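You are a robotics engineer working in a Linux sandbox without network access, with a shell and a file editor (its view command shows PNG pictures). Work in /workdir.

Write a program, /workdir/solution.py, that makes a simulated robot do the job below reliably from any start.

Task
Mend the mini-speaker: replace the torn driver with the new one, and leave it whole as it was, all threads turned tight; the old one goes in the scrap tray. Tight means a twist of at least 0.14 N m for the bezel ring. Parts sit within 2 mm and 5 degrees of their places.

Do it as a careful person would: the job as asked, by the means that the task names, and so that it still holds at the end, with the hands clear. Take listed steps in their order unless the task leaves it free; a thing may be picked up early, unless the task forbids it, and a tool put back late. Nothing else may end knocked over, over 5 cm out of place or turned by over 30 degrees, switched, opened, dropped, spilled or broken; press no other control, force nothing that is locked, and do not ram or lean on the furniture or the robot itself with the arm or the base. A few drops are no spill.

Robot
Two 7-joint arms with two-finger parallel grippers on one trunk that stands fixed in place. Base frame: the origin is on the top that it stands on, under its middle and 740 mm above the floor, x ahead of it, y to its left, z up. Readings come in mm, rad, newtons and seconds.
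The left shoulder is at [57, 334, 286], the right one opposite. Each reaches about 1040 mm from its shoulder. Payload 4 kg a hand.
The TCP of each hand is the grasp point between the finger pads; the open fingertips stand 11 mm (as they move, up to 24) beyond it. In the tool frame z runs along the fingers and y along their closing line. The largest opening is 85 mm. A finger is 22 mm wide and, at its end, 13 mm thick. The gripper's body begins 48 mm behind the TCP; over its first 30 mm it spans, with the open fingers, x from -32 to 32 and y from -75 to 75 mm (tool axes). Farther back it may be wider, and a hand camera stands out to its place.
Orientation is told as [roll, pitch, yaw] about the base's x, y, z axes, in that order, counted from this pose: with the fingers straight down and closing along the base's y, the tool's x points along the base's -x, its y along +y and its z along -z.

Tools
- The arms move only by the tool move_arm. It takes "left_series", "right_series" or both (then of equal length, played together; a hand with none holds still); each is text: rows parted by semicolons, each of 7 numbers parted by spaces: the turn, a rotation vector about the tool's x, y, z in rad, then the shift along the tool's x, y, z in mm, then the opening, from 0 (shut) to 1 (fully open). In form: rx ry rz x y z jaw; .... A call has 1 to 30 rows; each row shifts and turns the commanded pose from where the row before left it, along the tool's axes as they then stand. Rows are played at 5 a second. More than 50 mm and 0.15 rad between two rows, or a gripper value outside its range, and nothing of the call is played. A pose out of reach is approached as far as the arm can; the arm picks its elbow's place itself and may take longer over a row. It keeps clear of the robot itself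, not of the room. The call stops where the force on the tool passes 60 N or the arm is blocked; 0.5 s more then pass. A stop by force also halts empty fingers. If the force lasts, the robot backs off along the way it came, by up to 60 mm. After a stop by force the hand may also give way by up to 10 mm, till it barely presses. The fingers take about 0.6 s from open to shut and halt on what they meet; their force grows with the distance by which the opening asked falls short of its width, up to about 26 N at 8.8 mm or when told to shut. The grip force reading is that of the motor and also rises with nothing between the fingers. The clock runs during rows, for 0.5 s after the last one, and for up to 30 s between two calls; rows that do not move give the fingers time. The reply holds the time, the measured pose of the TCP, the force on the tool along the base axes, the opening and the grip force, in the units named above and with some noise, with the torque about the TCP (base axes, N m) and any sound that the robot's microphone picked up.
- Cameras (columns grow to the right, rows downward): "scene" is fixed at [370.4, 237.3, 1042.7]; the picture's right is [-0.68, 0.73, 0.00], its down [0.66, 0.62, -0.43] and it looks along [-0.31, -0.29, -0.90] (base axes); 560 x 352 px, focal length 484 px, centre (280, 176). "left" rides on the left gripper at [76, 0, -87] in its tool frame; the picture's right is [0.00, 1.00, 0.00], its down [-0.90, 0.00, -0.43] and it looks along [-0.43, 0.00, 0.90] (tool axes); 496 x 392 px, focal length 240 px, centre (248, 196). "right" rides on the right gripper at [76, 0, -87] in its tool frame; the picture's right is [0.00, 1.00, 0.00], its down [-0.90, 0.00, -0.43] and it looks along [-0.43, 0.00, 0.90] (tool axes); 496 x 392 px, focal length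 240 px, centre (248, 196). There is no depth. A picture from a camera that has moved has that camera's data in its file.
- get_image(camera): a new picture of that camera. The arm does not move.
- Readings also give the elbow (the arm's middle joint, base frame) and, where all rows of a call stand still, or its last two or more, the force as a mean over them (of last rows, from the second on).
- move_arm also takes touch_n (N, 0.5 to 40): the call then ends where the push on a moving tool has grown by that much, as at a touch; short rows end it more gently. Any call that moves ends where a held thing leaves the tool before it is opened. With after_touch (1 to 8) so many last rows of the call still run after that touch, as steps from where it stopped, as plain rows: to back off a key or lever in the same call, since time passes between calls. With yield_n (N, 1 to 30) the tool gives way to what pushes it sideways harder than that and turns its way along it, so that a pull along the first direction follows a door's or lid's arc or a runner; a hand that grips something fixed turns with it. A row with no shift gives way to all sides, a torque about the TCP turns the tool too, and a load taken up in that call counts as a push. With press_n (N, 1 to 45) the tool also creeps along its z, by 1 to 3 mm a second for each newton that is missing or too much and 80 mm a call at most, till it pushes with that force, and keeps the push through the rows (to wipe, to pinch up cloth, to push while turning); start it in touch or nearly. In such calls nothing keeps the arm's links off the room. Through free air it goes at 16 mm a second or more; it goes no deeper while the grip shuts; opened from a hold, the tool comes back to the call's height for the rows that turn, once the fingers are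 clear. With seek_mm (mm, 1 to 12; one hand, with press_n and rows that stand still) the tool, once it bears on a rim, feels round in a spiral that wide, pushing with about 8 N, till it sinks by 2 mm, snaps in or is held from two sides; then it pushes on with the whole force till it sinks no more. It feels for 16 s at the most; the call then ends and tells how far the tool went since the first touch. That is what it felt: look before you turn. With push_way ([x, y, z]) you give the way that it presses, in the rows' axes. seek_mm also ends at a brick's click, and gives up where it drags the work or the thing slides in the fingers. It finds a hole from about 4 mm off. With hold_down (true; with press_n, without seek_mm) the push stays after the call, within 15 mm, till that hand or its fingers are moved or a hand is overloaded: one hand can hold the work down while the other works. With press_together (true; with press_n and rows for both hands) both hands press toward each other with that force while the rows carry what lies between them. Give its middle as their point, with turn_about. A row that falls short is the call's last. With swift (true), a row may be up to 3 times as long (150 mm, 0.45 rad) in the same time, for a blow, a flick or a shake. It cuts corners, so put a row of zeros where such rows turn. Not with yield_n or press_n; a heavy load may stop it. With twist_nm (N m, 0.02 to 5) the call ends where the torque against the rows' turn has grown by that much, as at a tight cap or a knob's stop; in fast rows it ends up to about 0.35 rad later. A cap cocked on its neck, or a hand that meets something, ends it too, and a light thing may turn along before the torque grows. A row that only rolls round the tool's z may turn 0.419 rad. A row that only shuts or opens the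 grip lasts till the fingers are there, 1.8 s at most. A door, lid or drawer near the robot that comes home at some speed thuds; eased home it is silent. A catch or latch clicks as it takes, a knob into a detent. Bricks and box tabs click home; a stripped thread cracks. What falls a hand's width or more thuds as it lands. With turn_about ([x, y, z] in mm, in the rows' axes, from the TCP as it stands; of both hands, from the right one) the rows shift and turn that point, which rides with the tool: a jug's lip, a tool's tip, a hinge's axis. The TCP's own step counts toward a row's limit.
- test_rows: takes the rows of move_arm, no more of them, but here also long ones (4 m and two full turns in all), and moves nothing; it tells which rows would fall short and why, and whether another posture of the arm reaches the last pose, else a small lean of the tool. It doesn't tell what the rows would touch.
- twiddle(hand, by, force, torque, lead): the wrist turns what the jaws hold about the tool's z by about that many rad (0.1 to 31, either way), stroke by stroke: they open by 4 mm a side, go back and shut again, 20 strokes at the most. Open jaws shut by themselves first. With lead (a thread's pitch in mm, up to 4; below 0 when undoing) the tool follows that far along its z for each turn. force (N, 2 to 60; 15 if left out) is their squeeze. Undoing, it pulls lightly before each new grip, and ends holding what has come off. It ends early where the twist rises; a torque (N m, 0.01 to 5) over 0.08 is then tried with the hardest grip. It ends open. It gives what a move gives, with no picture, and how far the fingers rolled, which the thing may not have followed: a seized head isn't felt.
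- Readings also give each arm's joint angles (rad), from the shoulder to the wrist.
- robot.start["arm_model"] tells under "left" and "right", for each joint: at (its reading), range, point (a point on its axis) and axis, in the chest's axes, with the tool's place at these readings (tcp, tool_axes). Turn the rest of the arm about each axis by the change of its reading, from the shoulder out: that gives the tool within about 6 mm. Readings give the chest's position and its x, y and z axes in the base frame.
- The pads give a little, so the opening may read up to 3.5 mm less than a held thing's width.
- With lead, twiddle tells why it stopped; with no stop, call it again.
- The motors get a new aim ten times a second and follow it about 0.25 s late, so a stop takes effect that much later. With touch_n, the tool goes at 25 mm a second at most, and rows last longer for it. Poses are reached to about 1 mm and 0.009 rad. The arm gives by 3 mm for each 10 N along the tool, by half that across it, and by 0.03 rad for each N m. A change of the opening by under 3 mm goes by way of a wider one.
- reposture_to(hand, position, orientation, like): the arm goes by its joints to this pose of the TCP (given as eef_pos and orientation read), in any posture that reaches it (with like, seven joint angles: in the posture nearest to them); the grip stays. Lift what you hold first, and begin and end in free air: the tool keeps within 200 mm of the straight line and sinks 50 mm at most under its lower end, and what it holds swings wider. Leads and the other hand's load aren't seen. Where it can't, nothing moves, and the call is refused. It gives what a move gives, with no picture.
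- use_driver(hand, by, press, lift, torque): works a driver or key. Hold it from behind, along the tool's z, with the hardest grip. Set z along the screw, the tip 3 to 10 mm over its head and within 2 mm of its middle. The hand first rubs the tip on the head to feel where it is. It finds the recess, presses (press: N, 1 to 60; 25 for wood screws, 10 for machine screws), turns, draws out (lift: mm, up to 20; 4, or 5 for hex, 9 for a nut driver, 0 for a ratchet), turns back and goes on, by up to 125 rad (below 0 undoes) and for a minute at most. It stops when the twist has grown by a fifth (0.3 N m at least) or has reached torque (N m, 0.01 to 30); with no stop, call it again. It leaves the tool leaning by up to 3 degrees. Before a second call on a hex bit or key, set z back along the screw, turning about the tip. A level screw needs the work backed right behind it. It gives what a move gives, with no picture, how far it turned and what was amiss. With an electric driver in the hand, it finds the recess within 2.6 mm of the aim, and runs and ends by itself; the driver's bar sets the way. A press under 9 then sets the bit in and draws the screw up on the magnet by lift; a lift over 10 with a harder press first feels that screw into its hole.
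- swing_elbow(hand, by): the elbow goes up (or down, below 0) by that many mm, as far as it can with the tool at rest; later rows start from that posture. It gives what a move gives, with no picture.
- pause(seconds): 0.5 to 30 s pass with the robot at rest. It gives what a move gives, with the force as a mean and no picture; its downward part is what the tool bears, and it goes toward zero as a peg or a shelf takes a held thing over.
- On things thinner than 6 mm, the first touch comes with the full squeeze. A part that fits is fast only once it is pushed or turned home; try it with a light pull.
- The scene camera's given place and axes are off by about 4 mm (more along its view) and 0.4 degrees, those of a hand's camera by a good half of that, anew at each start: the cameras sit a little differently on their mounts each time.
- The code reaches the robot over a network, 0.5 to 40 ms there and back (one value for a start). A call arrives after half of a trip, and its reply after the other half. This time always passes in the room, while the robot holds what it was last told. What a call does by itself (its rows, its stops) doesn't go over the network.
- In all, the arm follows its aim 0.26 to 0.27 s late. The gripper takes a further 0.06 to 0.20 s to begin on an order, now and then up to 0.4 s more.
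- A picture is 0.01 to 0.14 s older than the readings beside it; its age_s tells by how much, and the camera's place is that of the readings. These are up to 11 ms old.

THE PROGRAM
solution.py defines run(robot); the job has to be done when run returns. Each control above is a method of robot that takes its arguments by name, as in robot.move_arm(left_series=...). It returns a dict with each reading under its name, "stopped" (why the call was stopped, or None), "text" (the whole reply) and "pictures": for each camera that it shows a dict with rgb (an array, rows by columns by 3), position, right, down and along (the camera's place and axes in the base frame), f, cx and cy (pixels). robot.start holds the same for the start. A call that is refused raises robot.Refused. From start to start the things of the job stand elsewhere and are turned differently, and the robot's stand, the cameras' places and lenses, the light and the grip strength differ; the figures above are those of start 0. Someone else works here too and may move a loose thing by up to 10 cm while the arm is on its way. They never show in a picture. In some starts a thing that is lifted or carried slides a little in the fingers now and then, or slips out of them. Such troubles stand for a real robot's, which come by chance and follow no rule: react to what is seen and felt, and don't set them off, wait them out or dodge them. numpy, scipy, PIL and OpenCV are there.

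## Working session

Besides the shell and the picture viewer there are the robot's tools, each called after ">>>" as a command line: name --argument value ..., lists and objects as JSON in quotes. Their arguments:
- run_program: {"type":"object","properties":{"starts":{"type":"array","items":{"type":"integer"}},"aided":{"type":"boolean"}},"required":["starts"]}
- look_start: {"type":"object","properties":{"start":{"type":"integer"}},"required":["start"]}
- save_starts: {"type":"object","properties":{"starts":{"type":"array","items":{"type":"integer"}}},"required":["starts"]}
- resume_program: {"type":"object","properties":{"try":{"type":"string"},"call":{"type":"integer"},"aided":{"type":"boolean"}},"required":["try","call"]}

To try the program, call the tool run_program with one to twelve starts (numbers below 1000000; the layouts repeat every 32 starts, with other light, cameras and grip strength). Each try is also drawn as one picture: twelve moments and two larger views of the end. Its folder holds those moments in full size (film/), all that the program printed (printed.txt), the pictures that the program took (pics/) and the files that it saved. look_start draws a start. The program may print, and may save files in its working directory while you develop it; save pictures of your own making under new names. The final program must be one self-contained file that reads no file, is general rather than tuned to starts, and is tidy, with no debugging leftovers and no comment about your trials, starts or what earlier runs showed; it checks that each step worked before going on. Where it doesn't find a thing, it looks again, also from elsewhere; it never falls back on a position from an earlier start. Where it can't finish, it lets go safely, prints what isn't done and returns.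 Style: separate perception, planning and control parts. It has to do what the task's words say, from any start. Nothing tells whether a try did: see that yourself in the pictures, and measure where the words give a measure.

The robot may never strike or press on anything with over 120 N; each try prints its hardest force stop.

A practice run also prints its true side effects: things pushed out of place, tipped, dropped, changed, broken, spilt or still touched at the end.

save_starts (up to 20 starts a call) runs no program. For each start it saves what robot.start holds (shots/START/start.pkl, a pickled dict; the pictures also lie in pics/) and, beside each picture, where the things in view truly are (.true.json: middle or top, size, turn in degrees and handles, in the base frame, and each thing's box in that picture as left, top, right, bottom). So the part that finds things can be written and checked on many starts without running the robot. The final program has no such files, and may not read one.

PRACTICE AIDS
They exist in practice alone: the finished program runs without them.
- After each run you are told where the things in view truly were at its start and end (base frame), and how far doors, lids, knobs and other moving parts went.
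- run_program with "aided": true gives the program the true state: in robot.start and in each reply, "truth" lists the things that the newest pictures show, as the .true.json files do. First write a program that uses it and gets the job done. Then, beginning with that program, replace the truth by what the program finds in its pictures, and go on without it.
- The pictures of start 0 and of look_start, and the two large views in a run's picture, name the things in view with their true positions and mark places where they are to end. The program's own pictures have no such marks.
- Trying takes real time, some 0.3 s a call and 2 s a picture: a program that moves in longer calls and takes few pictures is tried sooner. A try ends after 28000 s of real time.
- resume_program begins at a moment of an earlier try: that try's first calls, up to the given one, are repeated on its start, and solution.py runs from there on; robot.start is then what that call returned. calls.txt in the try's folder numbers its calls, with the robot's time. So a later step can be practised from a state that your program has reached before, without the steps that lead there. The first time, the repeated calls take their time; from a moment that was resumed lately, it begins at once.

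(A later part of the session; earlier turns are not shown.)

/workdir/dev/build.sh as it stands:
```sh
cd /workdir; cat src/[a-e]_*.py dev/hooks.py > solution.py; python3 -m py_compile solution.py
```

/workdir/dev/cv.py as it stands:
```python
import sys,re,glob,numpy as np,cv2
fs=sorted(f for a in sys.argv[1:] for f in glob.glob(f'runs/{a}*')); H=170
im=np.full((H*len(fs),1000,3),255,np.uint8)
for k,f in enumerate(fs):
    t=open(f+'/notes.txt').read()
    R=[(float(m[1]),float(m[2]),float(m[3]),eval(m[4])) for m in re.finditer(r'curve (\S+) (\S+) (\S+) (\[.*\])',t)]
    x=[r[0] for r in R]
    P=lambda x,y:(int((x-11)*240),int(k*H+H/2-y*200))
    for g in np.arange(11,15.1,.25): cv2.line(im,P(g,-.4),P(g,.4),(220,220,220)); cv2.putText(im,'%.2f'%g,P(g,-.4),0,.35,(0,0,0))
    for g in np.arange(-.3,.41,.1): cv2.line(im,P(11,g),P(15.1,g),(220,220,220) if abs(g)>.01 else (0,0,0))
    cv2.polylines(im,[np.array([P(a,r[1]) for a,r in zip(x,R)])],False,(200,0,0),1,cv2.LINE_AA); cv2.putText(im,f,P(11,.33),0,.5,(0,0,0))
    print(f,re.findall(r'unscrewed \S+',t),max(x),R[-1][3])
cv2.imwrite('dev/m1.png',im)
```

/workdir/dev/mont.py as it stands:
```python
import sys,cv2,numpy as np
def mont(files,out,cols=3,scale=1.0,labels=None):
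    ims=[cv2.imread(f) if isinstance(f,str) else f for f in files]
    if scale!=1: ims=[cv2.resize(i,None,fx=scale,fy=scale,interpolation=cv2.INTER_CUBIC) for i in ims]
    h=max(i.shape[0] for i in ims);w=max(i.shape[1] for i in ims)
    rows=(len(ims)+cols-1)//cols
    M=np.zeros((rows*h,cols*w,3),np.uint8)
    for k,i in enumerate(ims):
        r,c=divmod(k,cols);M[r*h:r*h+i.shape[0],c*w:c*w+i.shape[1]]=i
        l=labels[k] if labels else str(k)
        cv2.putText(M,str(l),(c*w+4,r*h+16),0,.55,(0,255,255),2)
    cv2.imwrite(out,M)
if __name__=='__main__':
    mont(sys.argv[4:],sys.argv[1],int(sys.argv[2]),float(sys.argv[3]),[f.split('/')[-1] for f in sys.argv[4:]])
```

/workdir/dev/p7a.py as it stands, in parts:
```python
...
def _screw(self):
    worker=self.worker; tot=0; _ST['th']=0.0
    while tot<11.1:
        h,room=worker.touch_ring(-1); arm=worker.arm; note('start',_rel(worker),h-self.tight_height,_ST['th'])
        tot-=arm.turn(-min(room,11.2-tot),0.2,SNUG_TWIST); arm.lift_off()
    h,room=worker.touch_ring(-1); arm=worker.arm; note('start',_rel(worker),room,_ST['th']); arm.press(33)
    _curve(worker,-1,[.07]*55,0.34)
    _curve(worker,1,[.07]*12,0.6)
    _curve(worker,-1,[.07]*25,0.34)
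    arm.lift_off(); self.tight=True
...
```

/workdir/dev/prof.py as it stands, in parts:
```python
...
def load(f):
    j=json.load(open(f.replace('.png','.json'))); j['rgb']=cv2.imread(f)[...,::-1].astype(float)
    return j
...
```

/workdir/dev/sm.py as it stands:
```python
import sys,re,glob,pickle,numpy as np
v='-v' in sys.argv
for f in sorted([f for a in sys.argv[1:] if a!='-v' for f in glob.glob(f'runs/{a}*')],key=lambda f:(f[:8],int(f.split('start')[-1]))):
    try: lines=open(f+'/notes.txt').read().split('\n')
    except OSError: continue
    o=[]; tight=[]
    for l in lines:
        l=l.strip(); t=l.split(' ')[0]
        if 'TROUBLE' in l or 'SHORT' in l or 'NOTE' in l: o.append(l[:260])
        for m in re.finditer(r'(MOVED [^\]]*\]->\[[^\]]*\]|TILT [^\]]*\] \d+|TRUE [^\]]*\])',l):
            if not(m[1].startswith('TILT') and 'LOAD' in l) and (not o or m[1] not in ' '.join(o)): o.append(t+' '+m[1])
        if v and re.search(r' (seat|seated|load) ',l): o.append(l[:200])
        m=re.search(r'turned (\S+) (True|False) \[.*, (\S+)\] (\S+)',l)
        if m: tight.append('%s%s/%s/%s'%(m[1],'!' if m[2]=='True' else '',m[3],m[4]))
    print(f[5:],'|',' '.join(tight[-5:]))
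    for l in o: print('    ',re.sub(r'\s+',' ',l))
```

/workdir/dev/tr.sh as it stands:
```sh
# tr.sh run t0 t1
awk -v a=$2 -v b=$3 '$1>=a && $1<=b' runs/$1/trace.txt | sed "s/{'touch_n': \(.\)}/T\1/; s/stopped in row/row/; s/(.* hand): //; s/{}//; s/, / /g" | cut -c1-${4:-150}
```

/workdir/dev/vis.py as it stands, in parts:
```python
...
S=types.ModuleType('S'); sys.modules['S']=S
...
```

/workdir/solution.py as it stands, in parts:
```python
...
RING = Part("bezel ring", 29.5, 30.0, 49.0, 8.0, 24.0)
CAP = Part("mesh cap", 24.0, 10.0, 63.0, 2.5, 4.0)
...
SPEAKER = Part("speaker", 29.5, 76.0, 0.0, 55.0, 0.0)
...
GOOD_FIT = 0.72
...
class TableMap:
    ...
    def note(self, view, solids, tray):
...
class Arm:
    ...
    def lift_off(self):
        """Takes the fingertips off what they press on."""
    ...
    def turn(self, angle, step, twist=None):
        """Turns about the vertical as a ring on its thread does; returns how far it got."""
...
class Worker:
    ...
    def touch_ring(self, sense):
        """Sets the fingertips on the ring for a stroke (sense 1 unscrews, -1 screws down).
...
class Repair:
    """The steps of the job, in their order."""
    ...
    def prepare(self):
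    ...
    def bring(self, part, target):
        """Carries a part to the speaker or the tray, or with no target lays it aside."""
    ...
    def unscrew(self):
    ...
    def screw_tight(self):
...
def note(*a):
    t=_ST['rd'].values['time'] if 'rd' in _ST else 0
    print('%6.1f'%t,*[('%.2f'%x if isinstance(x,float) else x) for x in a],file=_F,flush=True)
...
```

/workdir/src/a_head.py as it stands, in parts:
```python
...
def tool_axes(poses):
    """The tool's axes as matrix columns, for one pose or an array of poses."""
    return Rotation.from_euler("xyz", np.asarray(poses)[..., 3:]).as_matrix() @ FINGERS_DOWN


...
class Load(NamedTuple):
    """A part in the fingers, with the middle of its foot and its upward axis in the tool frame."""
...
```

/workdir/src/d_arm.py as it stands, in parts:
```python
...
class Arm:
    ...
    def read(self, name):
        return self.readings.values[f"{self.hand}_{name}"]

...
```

View /workdir/dev/m1.png

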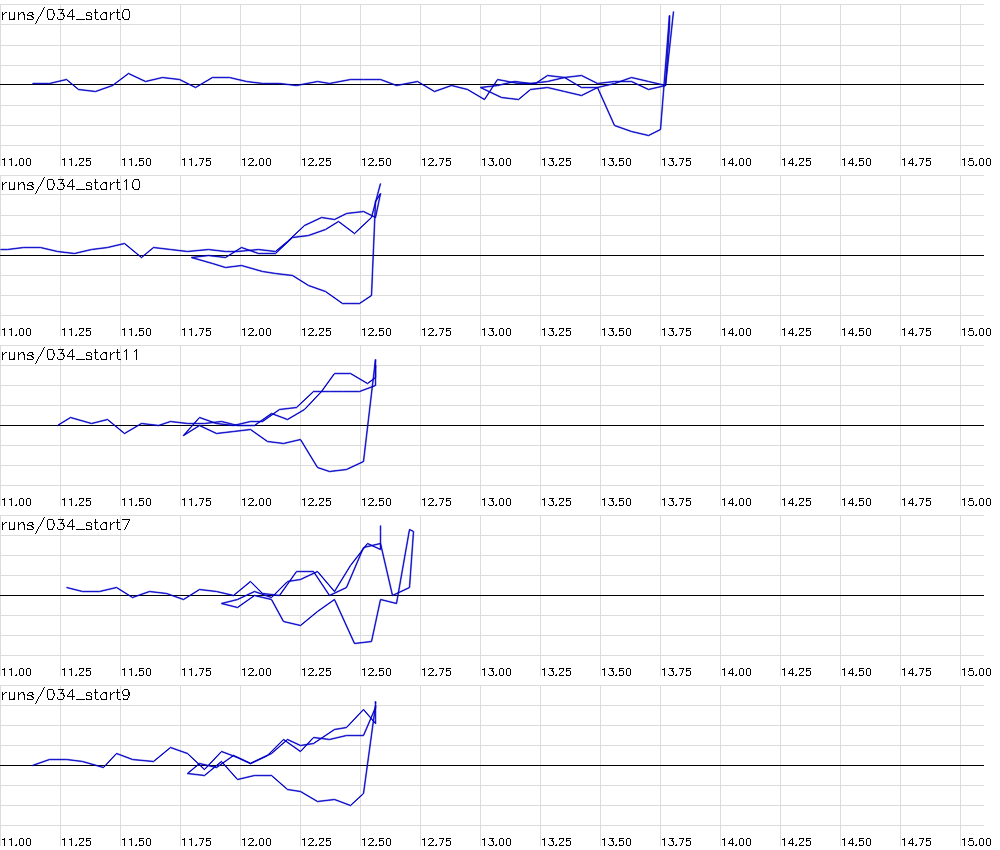

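```bash
cd /workdir; cat > /tmp/z.py <<'EOF'
import re,glob,numpy as np
for s in (7,10,11,9,0):
  for f in sorted(glob.glob(f'runs/03[234]_start{s}')):
    t=open(f+'/notes.txt').read()
    R=np.array([(float(m[1]),float(m[2]),float(m[3])) for m in re.finditer(r'curve (\S+) (\S+) (\S+) (\[.*\])',t)])
    first=R[:8]; print(f,'n',len(R),'max %.2f'%R[:,0].max(),'z at 11.5: %.2f'%np.mean(first[:,2]+.239*(first[:,0]-11.5)),' all: %.2f +- %.2f'%(np.mean(R[:,2]+.239*(np.minimum(R[:,0],13.8)-11.5)),np.std(R[:,2]+.239*(np.minimum(R[:,0],13.8)-11.5))), 'last z %.2f'%R[-6:,2].mean(), re.findall(r'start \[.*\] (\S+)',t))
EOF
python3 /tmp/z.py; grep -A12 "seat bezel" runs/034_start0/notes.txt | head -5; sh dev/tr.sh 034_start0 205 222 130;echo; sh dev/tr.sh 034_start10 185 200 130
```

```text
runs/032_start7 n 64 max 14.39 z at 11.5: 96.16  all: 96.04 +- 0.16 last z 95.30 ['3.30', '2.00', '1.10', '4.36']
runs/033_start7 n 51 max 12.85 z at 11.5: 96.26  all: 96.11 +- 0.17 last z 95.70 ['2.90', '2.00', '1.00', '4.36']
runs/034_start7 n 48 max 12.72 z at 11.5: 96.28  all: 96.13 +- 0.18 last z 95.82 ['3.00', '2.00', '0.90', '4.36']
runs/032_start10 n 65 max 14.47 z at 11.5: 95.78  all: 95.31 +- 0.41 last z 94.12 ['3.20', '2.30', '1.30', '4.36']
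runs/033_start10 n 53 max 12.83 z at 11.5: 96.02  all: 95.56 +- 0.32 last z 95.07 ['3.30', '3.30', '2.20', '1.30', '4.36']
runs/034_start10 n 51 max 12.58 z at 11.5: 95.69  all: 95.28 +- 0.36 last z 94.65 ['2.90', '2.00', '1.00', '4.36']
runs/032_start11 n 64 max 14.38 z at 11.5: 96.31  all: 96.11 +- 0.20 last z 95.37 ['3.20', '2.10', '1.00', '4.36']
runs/033_start11 n 53 max 12.86 z at 11.5: 96.17  all: 96.15 +- 0.17 last z 95.47 ['3.10', '2.00', '1.10', '4.36']
runs/034_start11 n 49 max 12.57 z at 11.5: 96.21  all: 96.15 +- 0.11 last z 95.80 ['3.10', '2.00', '1.00', '4.36']
runs/032_start9 n 55 max 13.67 z at 11.5: 96.24  all: 96.14 +- 0.18 last z 95.55 ['3.10', '1.90', '0.80', '4.36']
runs/034_start9 n 50 max 12.57 z at 11.5: 96.37  all: 96.25 +- 0.10 last z 95.88 ['3.30', '2.20', '1.10', '4.54']
runs/034_start0 n 65 max 13.81 z at 11.5: 95.58  all: 95.41 +- 0.20 last z 94.68 ['3.00', '1.60', '1.00', '4.36']
 217.2 seat bezel ring [ 0.4  -0.28  0.3 ] 0.60
 223.5 look 18 new  [ 37.  109.5   0. ] err [-1.  -0.5] spea [137.1  37.2   3. ] err [0.1 0.2]
 223.5 seated None
 231.2 look 19 new  [ 37.5 109.7   0. ] err [-0.5 -0.3] spea [137.4  37.2   2.9] err [0.4 0.2]
 238.5 ring [137.41  37.21   2.91] 78.65 4.36 13.50
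205.0 r [135.9 36.2 114.4] [0.003 0.0 -2.62] F [-0.8 -0.1 -0.2] M 0.01 w 58.1 el 670 q [ 1.4  0.4  0.1  2.  -0.1  0.7 -0.8]   
205.8 r [137.0 36.9 111.3] [0.003 0.0 -2.621] F [0.4 -0.2 -0.8] M 0.0 w 58.1 el 665 q [ 1.4  0.4  0.1  2.  -0.1  0.7 -0.8] T3  
206.5 r [137.3 36.8 108.0] [0.003 0.0 -2.62] F [0.5 0.3 -1.4] M -0.05 w 58.1 el 665 q [ 1.4  0.4  0.1  2.  -0.1  0.7 -0.8] T3  
207.2 r [137.6 37.3 105.0] [0.001 0.0 -2.62] F [-0.6 0.2 -0.8] M -0.02 w 58.1 el 664 q [ 1.4  0.5  0.1  2.  -0.1  0.7 -0.8] T3  
208.0 r [137.7 37.0 103.8] [0.001 0.0 -2.62] F [-0.5 0.5 0.0] M -0.02 w 58.1 el 663 q [ 1.4  0.5  0.1  2.  -0.1  0.7 -0.8] T3  
208.7 r [137.8 36.8 101.1] [0.003 0.0 -2.62] F [-0.4 0.6 -0.7] M 0.0 w 58.1 el 661 q [ 1.4  0.5  0.1  2.  -0.1  0.6 -0.8] T3  
209.4 r [137.9 36.8 102.5] [-0.007 -0.002 -2.62] F [-0.1 -1.0 -0.3] M 0.02 w 58.1 el 664 q [ 1.4  0.5  0.1  2.  -0.1  0.6 -0.8] T4
210.3 r [136.9 37.6 102.0] [-0.005 -0.002 -2.621] F [0.4 0.3 0.2] M 0.03 w 58.1 el 666 q [ 1.4  0.5  0.1  2.  -0.1  0.6 -0.7] T4  
211.0 r [136.7 37.3 98.3] [0.003 -0.002 -2.612] F [0.9 0.7 0.7] M 0.01 w 58.1 el 661 q [ 1.4  0.5  0.1  2.  -0.1  0.6 -0.7] T3  
211.7 r [137.7 37.0 95.6] [0.001 0.0 -2.612] F [0.4 -0.3 0.1] M -0.01 w 58.1 el 659 q [ 1.4  0.5  0.1  2.  -0.1  0.6 -0.7] T3  
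212.4 r [136.7 37.1 92.4] [-0.002 -0.002 -2.622] F [-0.2 -0.6 -0.1] M 0.02 w 58.1 el 656 q [ 1.4  0.5  0.1  2.1 -0.1  0.6 -0.7] T3
213.2 r [136.6 37.0 89.8] [-0.005 -0.004 -2.621] F [-0.3 -0.1 -0.6] M -0.02 w 58.1 el 658 q [ 1.4  0.5  0.1  2.1 -0.1  0.6 -0.7] T
213.9 r [136.4 38.0 87.0] [0.002 -0.002 -2.615] F [-0.5 0.8 -0.5] M 0.01 w 58.1 el 655 q [ 1.4  0.5  0.1  2.1 -0.1  0.6 -0.7] T3  
214.7 r [137.9 37.7 83.9] [0.0 -0.003 -2.617] F [0.1 0.6 -0.8] M 0.0 w 58.1 el 654 q [ 1.4  0.5  0.1  2.1 -0.1  0.6 -0.7] T3  
215.4 r [137.1 36.3 80.4] [0.0 -0.003 -2.617] F [-0.1 1.4 -0.1] M -0.01 w 58.1 el 654 q [ 1.4  0.5  0.1  2.1 -0.1  0.6 -0.7] T3  
216.1 r [138.0 37.1 78.2] [0.0 -0.003 -2.617] F [-0.2 -0.8 -0.7] M 0.01 w 58.1 el 651 q [ 1.4  0.5  0.1  2.1 -0.1  0.6 -0.7] T3  
217.2 r [137.5 36.8 76.4] [0.0 -0.002 -2.617] F [0.0 0.3 0.6] M -0.01 w 58.1 el 651 q [ 1.4  0.5  0.1  2.1 -0.1  0.6 -0.7] T3 row 
218.3 r [137.5 36.8 76.3] [0.0 -0.002 -2.617] F [0.2 -0.1 0.1] M -0.01 w 68.7 el 651 q [ 1.4  0.5  0.1  2.1 -0.1  0.6 -0.7]   
219.2 r [136.4 37.5 81.9] [0.0 -0.002 -2.617] F [0.0 -0.3 0.6] M -0.01 w 68.7 el 651 q [ 1.4  0.5  0.1  2.1 -0.1  0.6 -0.7]   
220.2 r [137.1 37.1 88.3] [-0.001 -0.002 -2.617] F [-0.5 -0.2 0.3] M 0.02 w 68.7 el 658 q [ 1.4  0.5  0.1  2.1 -0.1  0.6 -0.7]   
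221.1 r [137.2 37.3 94.1] [-0.001 -0.002 -2.617] F [-0.4 0.6 -0.9] M 0.01 w 68.7 el 660 q [ 1.4  0.5  0.1  2.  -0.1  0.6 -0.7]   
222.0 r [137.2 37.5 100.0] [0.0 -0.002 -2.617] F [-0.8 -1.1 0.1] M -0.03 w 68.7 el 662 q [ 1.4  0.5  0.1  2.  -0.1  0.6 -0.7]   

185.5 l [24.3 -163.3 112.0] [0.002 -0.007 0.871] F [0.0 0.2 -0.8] M 0.0 w 58.3 el 620 q [ 1.5  0.7 -0.2  1.6  0.1  0.9  0.5]   
186.2 l [24.2 -163.8 110.1] [0.0 -0.005 0.871] F [0.2 0.2 -0.2] M -0.03 w 58.3 el 617 q [ 1.5  0.7 -0.2  1.6  0.1  0.9  0.5] T3  
187.0 l [25.6 -163.6 106.6] [0.0 -0.005 0.871] F [0.6 0.7 -0.5] M 0.01 w 58.3 el 612 q [ 1.5  0.7 -0.2  1.6  0.1  0.9  0.5] T3  
187.7 l [25.6 -163.3 104.5] [0.0 -0.007 0.871] F [-0.1 0.5 -0.4] M -0.02 w 58.3 el 614 q [ 1.5  0.7 -0.2  1.6  0.1  0.9  0.5] T3  
188.4 l [25.7 -163.8 102.2] [0.0 -0.007 0.871] F [0.3 -0.6 0.0] M 0.01 w 58.3 el 618 q [ 1.5  0.7 -0.2  1.6  0.1  0.9  0.5] T3  
189.2 l [25.7 -163.9 98.5] [0.002 -0.007 0.871] F [0.9 0.1 -0.4] M 0.01 w 58.3 el 616 q [ 1.5  0.7 -0.2  1.6  0.1  0.9  0.5] T3  
189.9 l [25.7 -163.8 96.2] [0.0 -0.005 0.871] F [0.0 0.1 -0.9] M 0.01 w 58.3 el 610 q [ 1.5  0.7 -0.2  1.6  0.2  0.9  0.5] T3  
190.6 l [25.4 -164.0 93.1] [0.0 -0.007 0.871] F [-0.1 1.2 -0.3] M -0.01 w 58.3 el 609 q [ 1.5  0.7 -0.2  1.6  0.2  0.8  0.5] T3  
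191.3 l [25.0 -164.2 90.2] [0.0 0.0 0.879] F [-0.4 -0.2 -0.5] M 0.01 w 58.3 el 614 q [ 1.5  0.7 -0.2  1.6  0.1  0.8  0.5] T3  
192.1 l [24.9 -163.9 87.4] [0.0 -0.002 0.876] F [-0.8 0.1 -0.7] M -0.01 w 58.3 el 608 q [ 1.5  0.7 -0.2  1.6  0.2  0.8  0.5] T3  
192.8 l [24.5 -163.3 84.4] [0.0 -0.002 0.876] F [0.0 -0.4 -1.4] M 0.0 w 58.3 el 611 q [ 1.5  0.7 -0.2  1.6  0.2  0.8  0.5] T3  
193.5 l [24.5 -163.5 81.8] [0.0 -0.002 0.876] F [-0.4 0.0 0.5] M -0.01 w 58.3 el 606 q [ 1.5  0.7 -0.2  1.6  0.2  0.8  0.5] T3  
194.3 l [25.2 -163.2 78.5] [0.0 -0.002 0.876] F [-0.1 -0.6 -0.5] M 0.02 w 58.3 el 603 q [ 1.5  0.7 -0.2  1.6  0.2  0.8  0.5] T3  
195.3 l [25.6 -163.7 76.2] [0.0 -0.004 0.876] F [-0.5 -0.4 -0.4] M -0.03 w 58.3 el 606 q [ 1.5  0.7 -0.2  1.6  0.2  0.8  0.5] T3 r
196.4 l [25.5 -163.6 76.1] [-0.002 -0.004 0.871] F [-0.1 -1.0 -0.6] M -0.03 w 68.8 el 603 q [ 1.5  0.7 -0.2  1.6  0.2  0.8  0.5]  
197.4 l [25.4 -164.1 82.2] [-0.002 -0.004 0.871] F [0.0 0.0 -0.1] M 0.01 w 68.8 el 608 q [ 1.5  0.7 -0.2  1.6  0.2  0.8  0.5]   
198.3 l [25.6 -163.7 87.3] [0.0 -0.004 0.871] F [-0.4 0.1 -0.1] M 0.0 w 68.8 el 609 q [ 1.5  0.7 -0.2  1.6  0.2  0.8  0.5]   
199.2 l [25.5 -163.9 94.6] [-0.002 -0.004 0.871] F [-0.6 -0.8 -0.1] M 0.02 w 68.8 el 611 q [ 1.5  0.7 -0.2  1.6  0.2  0.8  0.5]   
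```

```bash
cd /workdir; cat > dev/p7d.py <<'EOF'
def _work(self):
    self.prepare(); self.unscrew(); note('unscrewed',_ST['th']); w=self.worker
    self.bring(RING,None); self.bring(RING,SPEAKER)
    h,room=w.touch_ring(1); w.arm.turn(min(room,2.5),0.2); w.arm.lift_off()
    self.screw_tight()
Repair.work=_work
EOF
sed -i 's/    _curve(worker,-1,\[.07\]\*25,0.34)//; s/_curve(worker,1,\[.07\]\*12,0.6)/_curve(worker,1,[.07]*9,0.6)/' dev/p7a.py
sh dev/build.sh; cat dev/p7a.py dev/p7d.py >> solution.py
```

```text
(no output)
```

>>> run_program --starts '[7,10,0,11,12,13]' --aided true

```text
start 7: the program ran to its end; ended at 361 s after 301 calls; force stops 0; side effects: none; picture: runs/035_start7/film.png
truly, at the start (base frame, mm): mini-speaker body middle [133.0, -14.0, 27.0], turned -141.0 degrees; new driver middle [185.0, -131.0, 14.0], turned 139.0 degrees; mesh cap middle [133.0, -14.0, 68.0], turned -141.0 degrees; bezel ring middle [133.0, -14.0, 61.0], turned -141.0 degrees; can scrap top [71.0, -194.0, 4.0], turned -102.0 degrees; lid middle [550.0, -480.0, 153.0], turned -70.0 degrees; penetrating oil can middle [550.0, -480.0, 81.0], turned -70.0 degrees; leaflet middle [393.0, -51.0, 133.0], turned -107.0 degrees; glue bottle middle [550.0, 320.0, 88.0], turned -90.0 degrees
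truly, at the end (base frame, mm): mini-speaker body middle [137.0, -30.0, 27.0], turned -22.0 degrees; new driver middle [185.0, -131.0, 14.0], turned 139.0 degrees; mesh cap middle [136.0, -30.0, 68.0], turned -22.0 degrees; bezel ring middle [137.0, -30.0, 61.0], turned 114.0 degrees; torn driver middle [137.0, -30.0, 53.0], turned -22.0 degrees; can scrap top [71.0, -194.0, 4.0], turned -102.0 degrees; scrap tray middle [71.0, -194.0, 14.0], turned -102.0 degrees; leaflet middle [393.0, -51.0, 133.0], turned -107.0 degrees; lid middle [550.0, -480.0, 153.0], turned -70.0 degrees; penetrating oil can middle [550.0, -480.0, 81.0], turned -70.0 degrees; cross screwdriver middle [250.0, 369.0, 101.0], turned -90.0 degrees

start 10: the program ran to its end; ended at 357 s after 301 calls; force stops 0; side effects: none; picture: runs/035_start10/film.png
truly, at the start (base frame, mm): mini-speaker body middle [29.0, -160.0, 27.0], turned -88.0 degrees; new driver middle [38.0, -84.0, 14.0], turned 87.0 degrees; mesh cap middle [29.0, -160.0, 68.0], turned -88.0 degrees; bezel ring middle [29.0, -160.0, 61.0], turned -88.0 degrees; torn driver middle [29.0, -160.0, 53.0], turned -88.0 degrees; can scrap top [120.0, 160.0, 4.0], turned -90.0 degrees; lid middle [550.0, -430.0, 153.0], turned -70.0 degrees; penetrating oil can middle [550.0, -430.0, 81.0], turned -70.0 degrees; leaflet middle [344.0, -1.0, 133.0], turned -75.0 degrees
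truly, at the end (base frame, mm): mini-speaker body middle [26.0, -169.0, 27.0], turned -80.0 degrees; new driver middle [38.0, -84.0, 14.0], turned 87.0 degrees; mesh cap middle [26.0, -168.0, 68.0], turned -80.0 degrees; bezel ring middle [26.0, -169.0, 61.0], turned 9.0 degrees; torn driver middle [26.0, -168.0, 53.0], turned -80.0 degrees; can scrap top [120.0, 160.0, 4.0], turned -90.0 degrees; lid middle [550.0, -430.0, 153.0], turned -70.0 degrees; leaflet middle [344.0, -1.0, 133.0], turned -75.0 degrees; scrap tray middle [120.0, 160.0, 14.0], turned -90.0 degrees; penetrating oil can middle [550.0, -430.0, 81.0], turned -70.0 degrees

start 0: the program ran to its end; ended at 384 s after 333 calls; force stops 0; side effects: none; picture: runs/035_start0/film.png
truly, at the start (base frame, mm): mini-speaker body middle [116.0, 34.0, 27.0], turned 92.0 degrees; new driver middle [38.0, 110.0, 14.0], turned -72.0 degrees; mesh cap middle [116.0, 34.0, 68.0], turned 92.0 degrees; bezel ring middle [116.0, 34.0, 61.0], turned 92.0 degrees; torn driver middle [116.0, 34.0, 53.0], turned 92.0 degrees; can scrap top [30.0, -160.0, 4.0], turned 90.0 degrees
truly, at the end (base frame, mm): mini-speaker body middle [141.0, 46.0, 27.0], turned -134.0 degrees; new driver middle [38.0, 110.0, 14.0], turned -72.0 degrees; mesh cap middle [142.0, 46.0, 68.0], turned -135.0 degrees; bezel ring middle [141.0, 46.0, 61.0], turned -42.0 degrees; torn driver middle [141.0, 46.0, 53.0], turned -134.0 degrees; can scrap top [30.0, -160.0, 4.0], turned 90.0 degrees; scrap tray middle [30.0, -160.0, 14.0], turned 90.0 degrees; leaflet middle [-216.0, -76.0, 133.0], turned 87.0 degrees

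start 11: the program ran to its end; ended at 337 s after 279 calls; force stops 0; side effects: none; picture: runs/035_start11/film.png
truly, at the start (base frame, mm): mini-speaker body middle [120.0, -103.0, 27.0], turned -146.0 degrees; new driver middle [28.0, -183.0, 14.0], turned 76.0 degrees; mesh cap middle [120.0, -103.0, 68.0], turned -146.0 degrees; bezel ring middle [120.0, -103.0, 61.0], turned -146.0 degrees; torn driver middle [120.0, -103.0, 53.0], turned -146.0 degrees; can scrap top [120.0, 110.0, 4.0], turned -90.0 degrees; lid middle [550.0, -480.0, 153.0], turned -70.0 degrees; penetrating oil can middle [550.0, -480.0, 81.0], turned -70.0 degrees; leaflet middle [404.0, -137.0, 133.0], turned -96.0 degrees
truly, at the end (base frame, mm): mini-speaker body middle [124.0, -118.0, 27.0], turned -29.0 degrees; new driver middle [28.0, -183.0, 14.0], turned 76.0 degrees; mesh cap middle [123.0, -118.0, 68.0], turned -29.0 degrees; bezel ring middle [124.0, -118.0, 61.0], turned 81.0 degrees; torn driver middle [123.0, -118.0, 53.0], turned -29.0 degrees; can scrap top [120.0, 110.0, 4.0], turned -90.0 degrees; scrap tray middle [120.0, 110.0, 14.0], turned -90.0 degrees; leaflet middle [404.0, -137.0, 133.0], turned -96.0 degrees; lid middle [550.0, -480.0, 153.0], turned -70.0 degrees; penetrating oil can middle [550.0, -480.0, 81.0], turned -70.0 degrees

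start 12: the program ran to its end; ended at 339 s after 268 calls; force stops 0; side effects: none; picture: runs/035_start12/film.png
truly, at the start (base frame, mm): mini-speaker body middle [88.0, -94.0, 27.0], turned -96.0 degrees; new driver middle [70.0, -200.0, 14.0], turned -98.0 degrees; mesh cap middle [88.0, -94.0, 68.0], turned -96.0 degrees; bezel ring middle [88.0, -94.0, 61.0], turned -96.0 degrees; torn driver middle [88.0, -94.0, 53.0], turned -96.0 degrees; can scrap top [120.0, 110.0, 4.0], turned -90.0 degrees; lid middle [550.0, -480.0, 153.0], turned -70.0 degrees; penetrating oil can middle [550.0, -480.0, 81.0], turned -70.0 degrees; leaflet middle [329.0, -54.0, 133.0], turned -77.0 degrees; glue bottle middle [550.0, 320.0, 88.0], turned -90.0 degrees
truly, at the end (base frame, mm): mini-speaker body middle [85.0, -106.0, 27.0], turned 20.0 degrees; new driver middle [70.0, -200.0, 14.0], turned -98.0 degrees; mesh cap middle [85.0, -106.0, 68.0], turned 20.0 degrees; bezel ring middle [85.0, -106.0, 61.0], turned -168.0 degrees; torn driver middle [85.0, -106.0, 53.0], turned 20.0 degrees; can scrap top [120.0, 110.0, 4.0], turned -90.0 degrees; leaflet middle [329.0, -54.0, 133.0], turned -77.0 degrees; scrap tray middle [120.0, 110.0, 14.0], turned -90.0 degrees; lid middle [550.0, -480.0, 153.0], turned -70.0 degrees; penetrating oil can middle [550.0, -480.0, 81.0], turned -70.0 degrees

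start 13: the program ran to its end; ended at 337 s after 275 calls; force stops 0; side effects: none; picture: runs/035_start13/film.png
truly, at the start (base frame, mm): mini-speaker body middle [55.0, -143.0, 27.0], turned -21.0 degrees; new driver middle [147.0, -126.0, 14.0], turned 128.0 degrees; mesh cap middle [55.0, -143.0, 68.0], turned -21.0 degrees; bezel ring middle [55.0, -143.0, 61.0], turned -21.0 degrees; torn driver middle [55.0, -143.0, 53.0], turned -21.0 degrees; can scrap top [165.0, 10.0, 4.0], turned 107.0 degrees; lid middle [550.0, -430.0, 153.0], turned -70.0 degrees; leaflet middle [354.0, -32.0, 133.0], turned -91.0 degrees; penetrating oil can middle [550.0, -430.0, 81.0], turned -70.0 degrees
truly, at the end (base frame, mm): mini-speaker body middle [48.0, -160.0, 27.0], turned 95.0 degrees; new driver middle [147.0, -126.0, 14.0], turned 128.0 degrees; mesh cap middle [48.0, -161.0, 68.0], turned 95.0 degrees; bezel ring middle [48.0, -160.0, 61.0], turned -59.0 degrees; torn driver middle [48.0, -161.0, 53.0], turned 95.0 degrees; can scrap top [165.0, 10.0, 4.0], turned 107.0 degrees; scrap tray middle [165.0, 10.0, 14.0], turned 107.0 degrees; lid middle [550.0, -430.0, 153.0], turned -70.0 degrees; leaflet middle [354.0, -32.0, 133.0], turned -91.0 degrees; penetrating oil can middle [550.0, -430.0, 81.0], turned -70.0 degrees
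```

```bash
cd /workdir; python3 dev/cv.py 035; grep -HE "seat |start" runs/035_*/notes.txt | cut -c6-150
```

```text
runs/035_start0 ['unscrewed 14.64'] 13.84 [(-42, 0), (-134, 0), (-135, 0), (-72, 0)]
runs/035_start10 ['unscrewed 14.52'] 13.736 [(6, 0), (-79, 0), (-79, 0), (87, 0)]
runs/035_start11 ['unscrewed 14.71'] 12.636 [(86, 0), (-30, 0), (-30, 0), (76, 0)]
runs/035_start12 ['unscrewed 14.70'] 12.619 [(-167, 0), (19, 0), (20, 0), (-98, 0)]
runs/035_start13 ['unscrewed 14.61'] 12.601 [(-55, 0), (96, 0), (96, 0), (128, 0)]
runs/035_start7 ['unscrewed 14.85'] 13.84 [(114, 0), (-22, 0), (-22, 0), (139, 0)]
035_start0/notes.txt: 225.0 seat bezel ring [ 0.53 -0.01  0.21] 1.40
035_start0/notes.txt: 259.5 start [(7, 0), (-124, 0), (-125, 0), (-72, 0)] 2.90 0.00
035_start0/notes.txt: 281.0 start [(119, 0), (-127, 0), (-128, 0), (-72, 0)] 1.80 -4.28
035_start0/notes.txt: 303.2 start [(-131, 0), (-129, 0), (-130, 0), (-72, 0)] 0.80 -8.60
035_start0/notes.txt: 323.5 start [(87, 0), (-129, 0), (-130, 0), (-72, 0)] 4.36 -11.08
035_start10/notes.txt: 188.6 seat bezel ring [-0.39 -0.28  0.1 ] -0.20
035_start10/notes.txt: 230.6 start [(46, 0), (-73, 0), (-73, 0), (87, 0)] 3.00 0.00
035_start10/notes.txt: 254.2 start [(159, 0), (-73, 0), (-73, 0), (87, 0)] 1.90 -4.31
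035_start10/notes.txt: 277.5 start [(-88, 0), (-74, 0), (-74, 0), (87, 0)] 0.90 -8.60
035_start10/notes.txt: 295.4 start [(131, 0), (-74, 0), (-74, 0), (87, 0)] 4.36 -11.07
035_start11/notes.txt: 193.5 seat bezel ring [-0.2  -0.77  0.2 ] 0.20
035_start11/notes.txt: 235.7 start [(65, 0), (-21, 0), (-20, 0), (76, 0)] 3.10 0.00
035_start11/notes.txt: 257.2 start [(175, 0), (-21, 0), (-20, 0), (76, 0)] 2.10 -4.36
035_start11/notes.txt: 278.9 start [(-74, 0), (-21, 0), (-21, 0), (76, 0)] 0.90 -8.71
035_start11/notes.txt: 296.8 start [(144, 0), (-21, 0), (-21, 0), (76, 0)] 4.36 -11.19
035_start12/notes.txt: 191.5 seat bezel ring [-0.26  0.07  0.3 ] 0.80
035_start12/notes.txt: 234.1 start [(169, 0), (26, 0), (27, 0), (-98, 0)] 3.00 0.00
035_start12/notes.txt: 256.9 start [(-81, 0), (25, 0), (26, 0), (-98, 0)] 2.20 -4.35
035_start12/notes.txt: 279.7 start [(29, 0), (25, 0), (26, 0), (-98, 0)] 0.80 -8.71
035_start12/notes.txt: 297.4 start [(-113, 0), (25, 0), (25, 0), (-98, 0)] 4.36 -11.19
035_start13/notes.txt: 195.1 seat bezel ring [-0.57  0.15  0.2 ] 0.50
035_start13/notes.txt: 233.2 start [(-80, 0), (101, 0), (100, 0), (128, 0)] 3.00 0.02
035_start13/notes.txt: 257.1 start [(33, 0), (100, 0), (99, 0), (128, 0)] 2.10 -4.28
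035_start13/notes.txt: 280.0 start [(143, 0), (99, 0), (99, 0), (128, 0)] 0.90 -8.62
035_start13/notes.txt: 296.4 start [(3, 0), (99, 0), (99, 0), (128, 0)] 4.36 -11.07
035_start7/notes.txt: 202.4 seat bezel ring [0.55 0.44 0.  ] 1.00
035_start7/notes.txt: 242.6 start [(157, 0), (-18, 0), (-18, 0), (139, 0)] 2.80 0.00
035_start7/notes.txt: 264.4 start [(-93, 0), (-19, 0), (-18, 0), (139, 0)] 1.70 -4.35
035_start7/notes.txt: 285.1 start [(17, 0), (-19, 0), (-18, 0), (139, 0)] 0.90 -8.71
035_start7/notes.txt: 301.2 start [(-124, 0), (-19, 0), (-19, 0), (139, 0)] 4.36 -11.17
```

View /workdir/dev/m1.png

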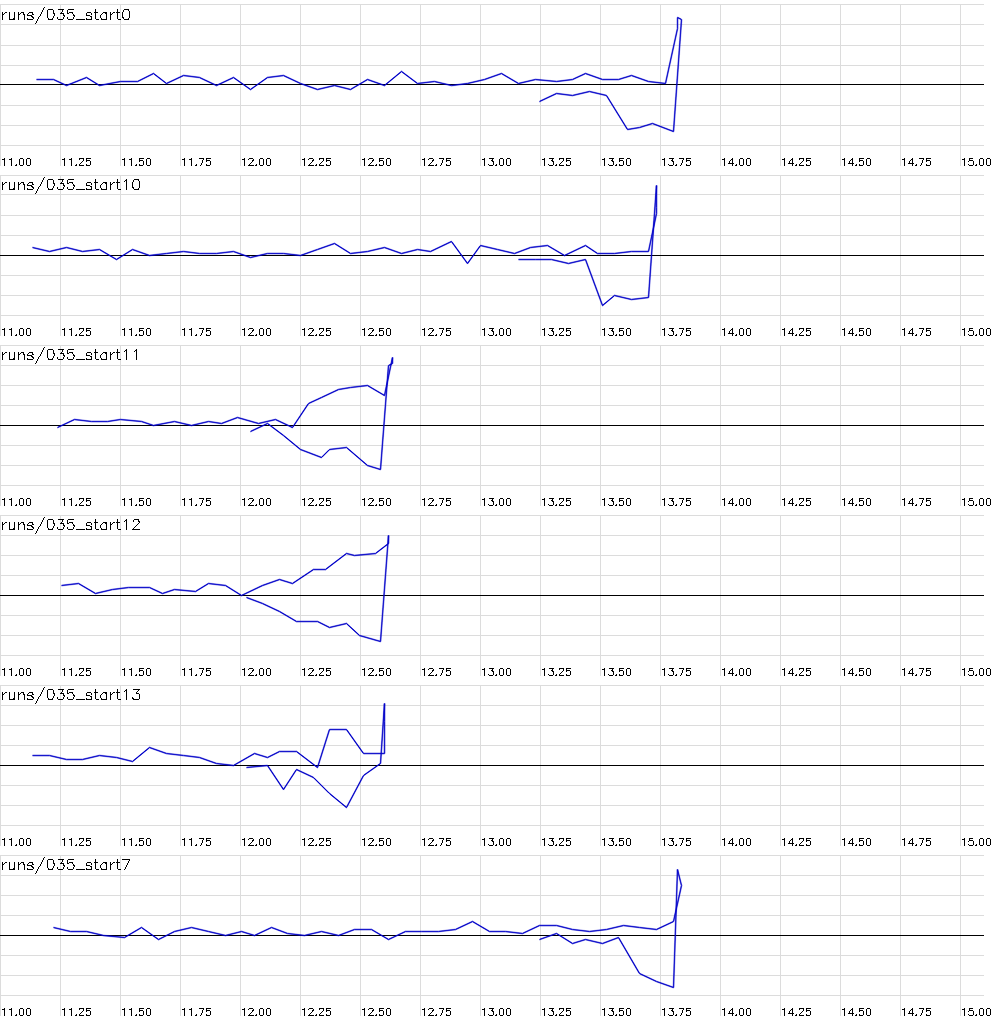

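```bash
cd /workdir; cat > dev/p7e.py <<'EOF'
def _work(self):
    global GOOD_FIT
    self.prepare(); self.unscrew(); note('unscrewed',_ST['th']); w=self.worker
    self.bring(RING,None); self.bring(CAP,None); self.bring(RING,SPEAKER); GOOD_FIT=0.5
    self.screw_tight()
Repair.work=_work
EOF
sed -i 's/while tot<11.1/while tot<11.7/; s/11.2-tot/11.8-tot/' dev/p7a.py
sh dev/build.sh; cat dev/p7a.py dev/p7e.py >> solution.py
```

```text
(no output)
```

>>> run_program --starts '[15,16,17,19,22]' --aided true

```text
start 15: the program ran to its end; ended at 355 s after 286 calls; force stops 0; side effects: none; picture: runs/036_start15/film.png
truly, at the start (base frame, mm): mini-speaker body middle [21.0, -133.0, 27.0], turned -55.0 degrees; new driver middle [207.0, -151.0, 14.0], turned 166.0 degrees; mesh cap middle [21.0, -133.0, 68.0], turned -55.0 degrees; bezel ring middle [21.0, -133.0, 61.0], turned -55.0 degrees; can scrap top [120.0, 110.0, 4.0], turned -90.0 degrees; lid middle [550.0, -480.0, 153.0], turned -70.0 degrees; leaflet middle [376.0, -189.0, 133.0], turned -91.0 degrees; penetrating oil can middle [550.0, -480.0, 81.0], turned -70.0 degrees
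truly, at the end (base frame, mm): mini-speaker body middle [18.0, -142.0, 27.0], turned -55.0 degrees; new driver middle [207.0, -151.0, 14.0], turned 166.0 degrees; mesh cap middle [160.0, -71.0, 5.0], turned -53.0 degrees; bezel ring middle [18.0, -142.0, 61.0], turned 63.0 degrees; torn driver middle [18.0, -142.0, 53.0], turned -55.0 degrees; can scrap top [120.0, 110.0, 4.0], turned -90.0 degrees; scrap tray middle [120.0, 110.0, 14.0], turned -90.0 degrees; lid middle [550.0, -480.0, 153.0], turned -70.0 degrees; leaflet middle [376.0, -189.0, 133.0], turned -91.0 degrees; penetrating oil can middle [550.0, -480.0, 81.0], turned -70.0 degrees
truly, parts that move: way bar (green end pushed in: it drives in; red: o slides from -5 (shut) to 5 (open) mm: 5 at the start, 5 to 5 on the way, 5 at the end

start 16: the program ran to its end; ended at 484 s after 422 calls; force stops 0; side effects: none; picture: runs/036_start16/film.png
truly, at the start (base frame, mm): mini-speaker body middle [91.0, -180.0, 27.0], turned -43.0 degrees; new driver middle [203.0, -154.0, 14.0], turned 168.0 degrees; mesh cap middle [91.0, -180.0, 68.0], turned -43.0 degrees; bezel ring middle [91.0, -180.0, 61.0], turned -43.0 degrees; torn driver middle [91.0, -180.0, 53.0], turned -43.0 degrees; can scrap top [120.0, 110.0, 4.0], turned -90.0 degrees; leaflet middle [403.0, -131.0, 133.0], turned -89.0 degrees; lid middle [550.0, -480.0, 153.0], turned -70.0 degrees; penetrating oil can middle [550.0, -480.0, 81.0], turned -70.0 degrees; scrap tray middle [120.0, 110.0, 14.0], turned -90.0 degrees
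truly, at the end (base frame, mm): mini-speaker body middle [109.0, -183.0, 27.0], turned -41.0 degrees; new driver middle [203.0, -154.0, 14.0], turned 168.0 degrees; mesh cap middle [9.0, -160.0, 5.0], turned -38.0 degrees; bezel ring middle [109.0, -183.0, 61.0], turned 88.0 degrees; torn driver middle [108.0, -183.0, 53.0], turned -41.0 degrees; can scrap top [120.0, 110.0, 4.0], turned -90.0 degrees; leaflet middle [403.0, -131.0, 133.0], turned -89.0 degrees; lid middle [550.0, -480.0, 153.0], turned -70.0 degrees; scrap tray middle [120.0, 110.0, 14.0], turned -90.0 degrees; penetrating oil can middle [550.0, -480.0, 81.0], turned -70.0 degrees

start 17: the program ran to its end; ended at 370 s after 300 calls; force stops 0; side effects: none; picture: runs/036_start17/film.png
truly, at the start (base frame, mm): mini-speaker body middle [14.0, -137.0, 27.0], turned -117.0 degrees; new driver middle [210.0, -251.0, 14.0], turned -60.0 degrees; mesh cap middle [14.0, -137.0, 68.0], turned -117.0 degrees; bezel ring middle [14.0, -137.0, 61.0], turned -117.0 degrees; torn driver middle [14.0, -137.0, 53.0], turned -117.0 degrees; can scrap top [138.0, -104.0, 4.0], turned 0.0 degrees; lid middle [550.0, -480.0, 153.0], turned -70.0 degrees; leaflet middle [415.0, 0.0, 133.0], turned -91.0 degrees; penetrating oil can middle [550.0, -480.0, 81.0], turned -70.0 degrees
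truly, at the end (base frame, mm): mini-speaker body middle [12.0, -155.0, 27.0], turned -120.0 degrees; new driver middle [210.0, -251.0, 14.0], turned -60.0 degrees; mesh cap middle [190.0, 20.0, 5.0], turned -108.0 degrees; bezel ring middle [12.0, -155.0, 61.0], turned -21.0 degrees; torn driver middle [12.0, -154.0, 53.0], turned -120.0 degrees; can scrap top [138.0, -104.0, 4.0], turned 0.0 degrees; scrap tray middle [138.0, -104.0, 14.0], turned 0.0 degrees; lid middle [550.0, -480.0, 153.0], turned -70.0 degrees; penetrating oil can middle [550.0, -480.0, 81.0], turned -70.0 degrees; leaflet middle [415.0, 0.0, 133.0], turned -91.0 degrees
truly, parts that move: way bar (green end pushed in: it drives in; red: o slides from -5 (shut) to 5 (open) mm: 5 at the start, 5 to 5 on the way, 5 at the end

start 19: the program ran to its end; ended at 372 s after 299 calls; force stops 0; side effects: none; picture: runs/036_start19/film.png
truly, at the start (base frame, mm): mini-speaker body middle [12.0, -126.0, 27.0], turned -77.0 degrees; new driver middle [248.0, -244.0, 14.0], turned 71.0 degrees; mesh cap middle [12.0, -126.0, 68.0], turned -77.0 degrees; bezel ring middle [12.0, -126.0, 61.0], turned -77.0 degrees; torn driver middle [12.0, -126.0, 53.0], turned -77.0 degrees; can scrap top [120.0, 110.0, 4.0], turned -90.0 degrees; lid middle [550.0, -480.0, 153.0], turned -70.0 degrees; leaflet middle [373.0, 39.0, 133.0], turned -73.0 degrees; penetrating oil can middle [550.0, -480.0, 81.0], turned -70.0 degrees
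truly, at the end (base frame, mm): mini-speaker body middle [10.0, -141.0, 27.0], turned -75.0 degrees; new driver middle [248.0, -244.0, 14.0], turned 71.0 degrees; mesh cap middle [189.0, -60.0, 5.0], turned -78.0 degrees; bezel ring middle [10.0, -141.0, 61.0], turned 80.0 degrees; torn driver middle [11.0, -141.0, 53.0], turned -75.0 degrees; can scrap top [120.0, 110.0, 4.0], turned -90.0 degrees; scrap tray middle [120.0, 110.0, 14.0], turned -90.0 degrees; lid middle [550.0, -480.0, 153.0], turned -70.0 degrees; penetrating oil can middle [550.0, -480.0, 81.0], turned -70.0 degrees; leaflet middle [373.0, 39.0, 133.0], turned -73.0 degrees

start 22: the program ran to its end; ended at 353 s after 285 calls; force stops 0; side effects: none; picture: runs/036_start22/film.png
truly, at the start (base frame, mm): mini-speaker body middle [100.0, 11.0, 27.0], turned 13.0 degrees; new driver middle [82.0, 175.0, 14.0], turned 26.0 degrees; mesh cap middle [100.0, 11.0, 68.0], turned 13.0 degrees; bezel ring middle [100.0, 11.0, 61.0], turned 13.0 degrees; torn driver middle [100.0, 11.0, 53.0], turned 13.0 degrees; can scrap top [30.0, -160.0, 4.0], turned 90.0 degrees
truly, at the end (base frame, mm): mini-speaker body middle [141.0, 19.0, 27.0], turned 6.0 degrees; new driver middle [82.0, 175.0, 14.0], turned 26.0 degrees; mesh cap middle [140.0, -70.0, 5.0], turned 54.0 degrees; bezel ring middle [141.0, 19.0, 61.0], turned 137.0 degrees; torn driver middle [141.0, 19.0, 53.0], turned 7.0 degrees; can scrap top [30.0, -160.0, 4.0], turned 90.0 degrees; scrap tray middle [30.0, -160.0, 14.0], turned 90.0 degrees; leaflet middle [-257.0, 59.0, 133.0], turned 106.0 degrees
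```

```bash
cd /workdir; python3 dev/cv.py 036; python3 dev/sm.py 036 035 | cut -c1-200
```

```text
runs/036_start15 ['unscrewed 14.63'] 12.584 [(63, 0), (-56, 0), (-53, 0), (166, 0)]
runs/036_start16 ['unscrewed 14.45'] 12.584 [(88, 0), (-41, 0), (-38, 0), (168, 0)]
runs/036_start17 ['unscrewed 14.54'] 12.601 [(-18, 0), (-120, 0), (-108, 0), (-60, 0)]
runs/036_start19 ['unscrewed 14.70'] 12.566 [(80, 0), (-75, 0), (-78, 0), (71, 0)]
runs/036_start22 ['unscrewed 14.68'] 12.584 [(137, 0), (6, 0), (54, 0), (26, 0)]
035_start0 | 
     68.7 MOVED mini-speaker body [116. 34. 27.]->[137. 34. 27.]
035_start7 | 
035_start10 | 
035_start11 | 
035_start12 | 
035_start13 | 
036_start15 | 
036_start16 | 
     68.4 MOVED mini-speaker body [ 91. -180. 27.]->[ 107. -170. 27.]
036_start17 | 
036_start19 | 
036_start22 | 
     64.5 MOVED mini-speaker body [100. 11. 27.]->[141. 12. 27.]
```

View /workdir/dev/m1.png

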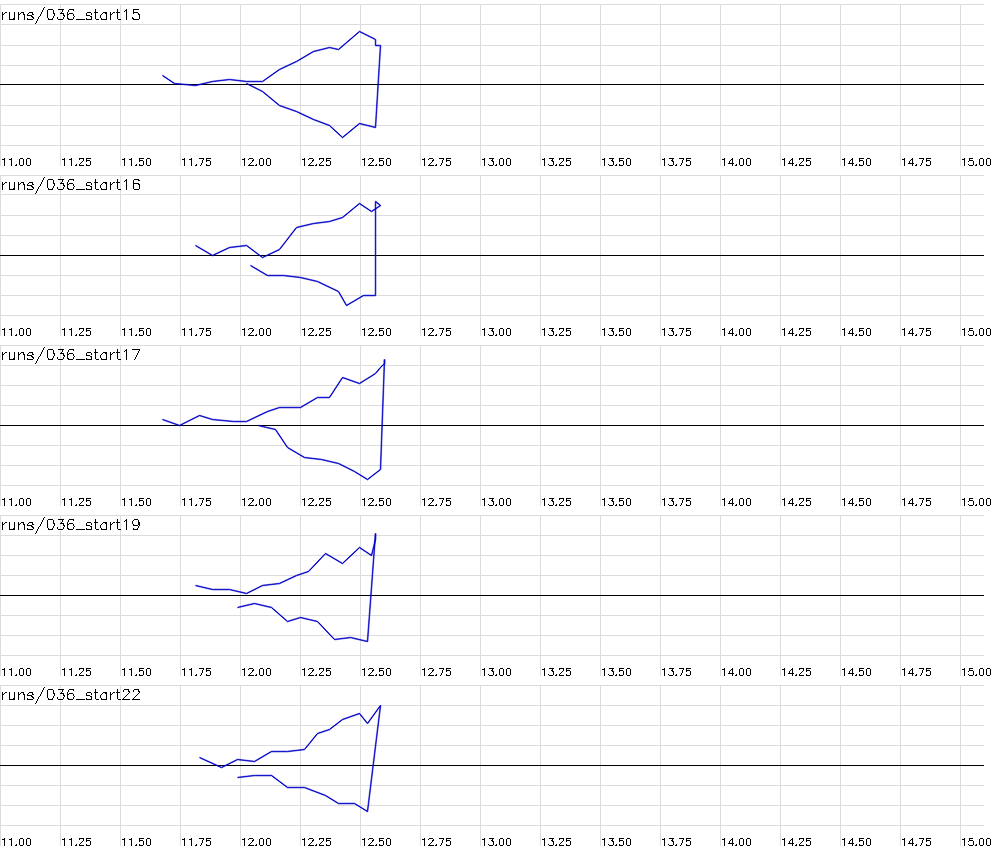

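```bash
cd /workdir; cat dev/vis.py; cat > dev/e9.py <<'EOF'
from vis import *
import glob
P={p.name:p for p in (S.RING,S.CAP,S.NEW_DRIVER,S.TORN_DRIVER,S.SPEAKER)}
D=[]
for f in sorted(glob.glob('runs/0[23]*')):
    try: L=pickle.load(open(f+'/log.pkl','rb'))
    except OSError: continue
    for k,e in enumerate(L):
        if e.get('load') and 'in_tool' in e:
            ld=S.Load(P[e['load'][0]],*e['load'][1:]); t={t['name']:t for t in e['truth']}.get(ld.part.name)
            if not t: continue
            d=(np.array(t['centre'])-e['pose'][:3])@S.tool_axes(e['pose'])-(ld.foot+ld.axis*ld.part.height/2)
            D.append(dict(f=f,k=k,e=e,d=d,tilt=t.get('tilt',0)))
pickle.dump(D,open('dev/loads.pkl','wb')); print(len(D))
for x in D:
    if np.abs(x['d']).max()>1.5 or x['tilt']>2: print(x['f'][5:],x['k'],x['e']['load'][0],x['d'].round(1),x['tilt'],x['e']['pose'][3:5].round(2),x['e']['opening'])
EOF
PYTHONPATH=dev python3 dev/e9.py
```

```text
import sys,json,cv2,numpy as np,pickle,time,importlib
sys.path.insert(0,'/workdir/dev'); sys.path.insert(0,'/workdir')
from mont import mont
import types
S=types.ModuleType('S'); sys.modules['S']=S
import glob
exec(compile(''.join(open(f).read() for f in sorted(glob.glob('/workdir/src/[a-e]_*.py'))),'src','exec'),S.__dict__)
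np.set_printoptions(precision=2,suppress=True,linewidth=200)
def loadpic(f):
    j=json.load(open(f.replace('.png','.json'))); j['rgb']=cv2.imread(f)[...,::-1].copy(); return j
def draw(rgb,view,shape,foot,scale=3,half=66,turn=np.eye(3),solids=(),gamma=.7):
    im=cv2.resize((255*(rgb[...,::-1]/255.)**gamma).astype('uint8'),None,fx=scale,fy=scale,interpolation=cv2.INTER_CUBIC)
    im[cv2.resize(view.clear,None,fx=scale,fy=scale,interpolation=0)==0]//=np.array([1,2,2],'uint8')
    for rim in shape.rims:
        t=S.trace_rim(view,shape,rim,foot,1.5,solids,turn)
        for p in view.camera.project(foot+t.offsets@turn.T): cv2.circle(im,tuple(((p+.5)*scale).astype(int)),1,(0,255,255),-1)
        for p in t.pixels: cv2.circle(im,tuple(((p+.5)*scale).astype(int)),1,(0,0,255),-1)
    c=((view.camera.project(foot+turn@[0,0,shape.rims[0].height])+.5)*scale).astype(int); h=half*scale
    im=cv2.copyMakeBorder(im,h,h,h,h,0); c=np.clip(c,0,[496*scale,392*scale])
    return im[c[1]:c[1]+2*h,c[0]:c[0]+2*h]Traceback (most recent call last):
  File "/workdir/dev/e9.py", line 1, in <module>
    from vis import *
  File "/workdir/dev/vis.py", line 1, in <module>
    import sys,json,cv2,numpy as np,pickle,time,importlib
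ModuleNotFoundError: No module named 'cv2'
```

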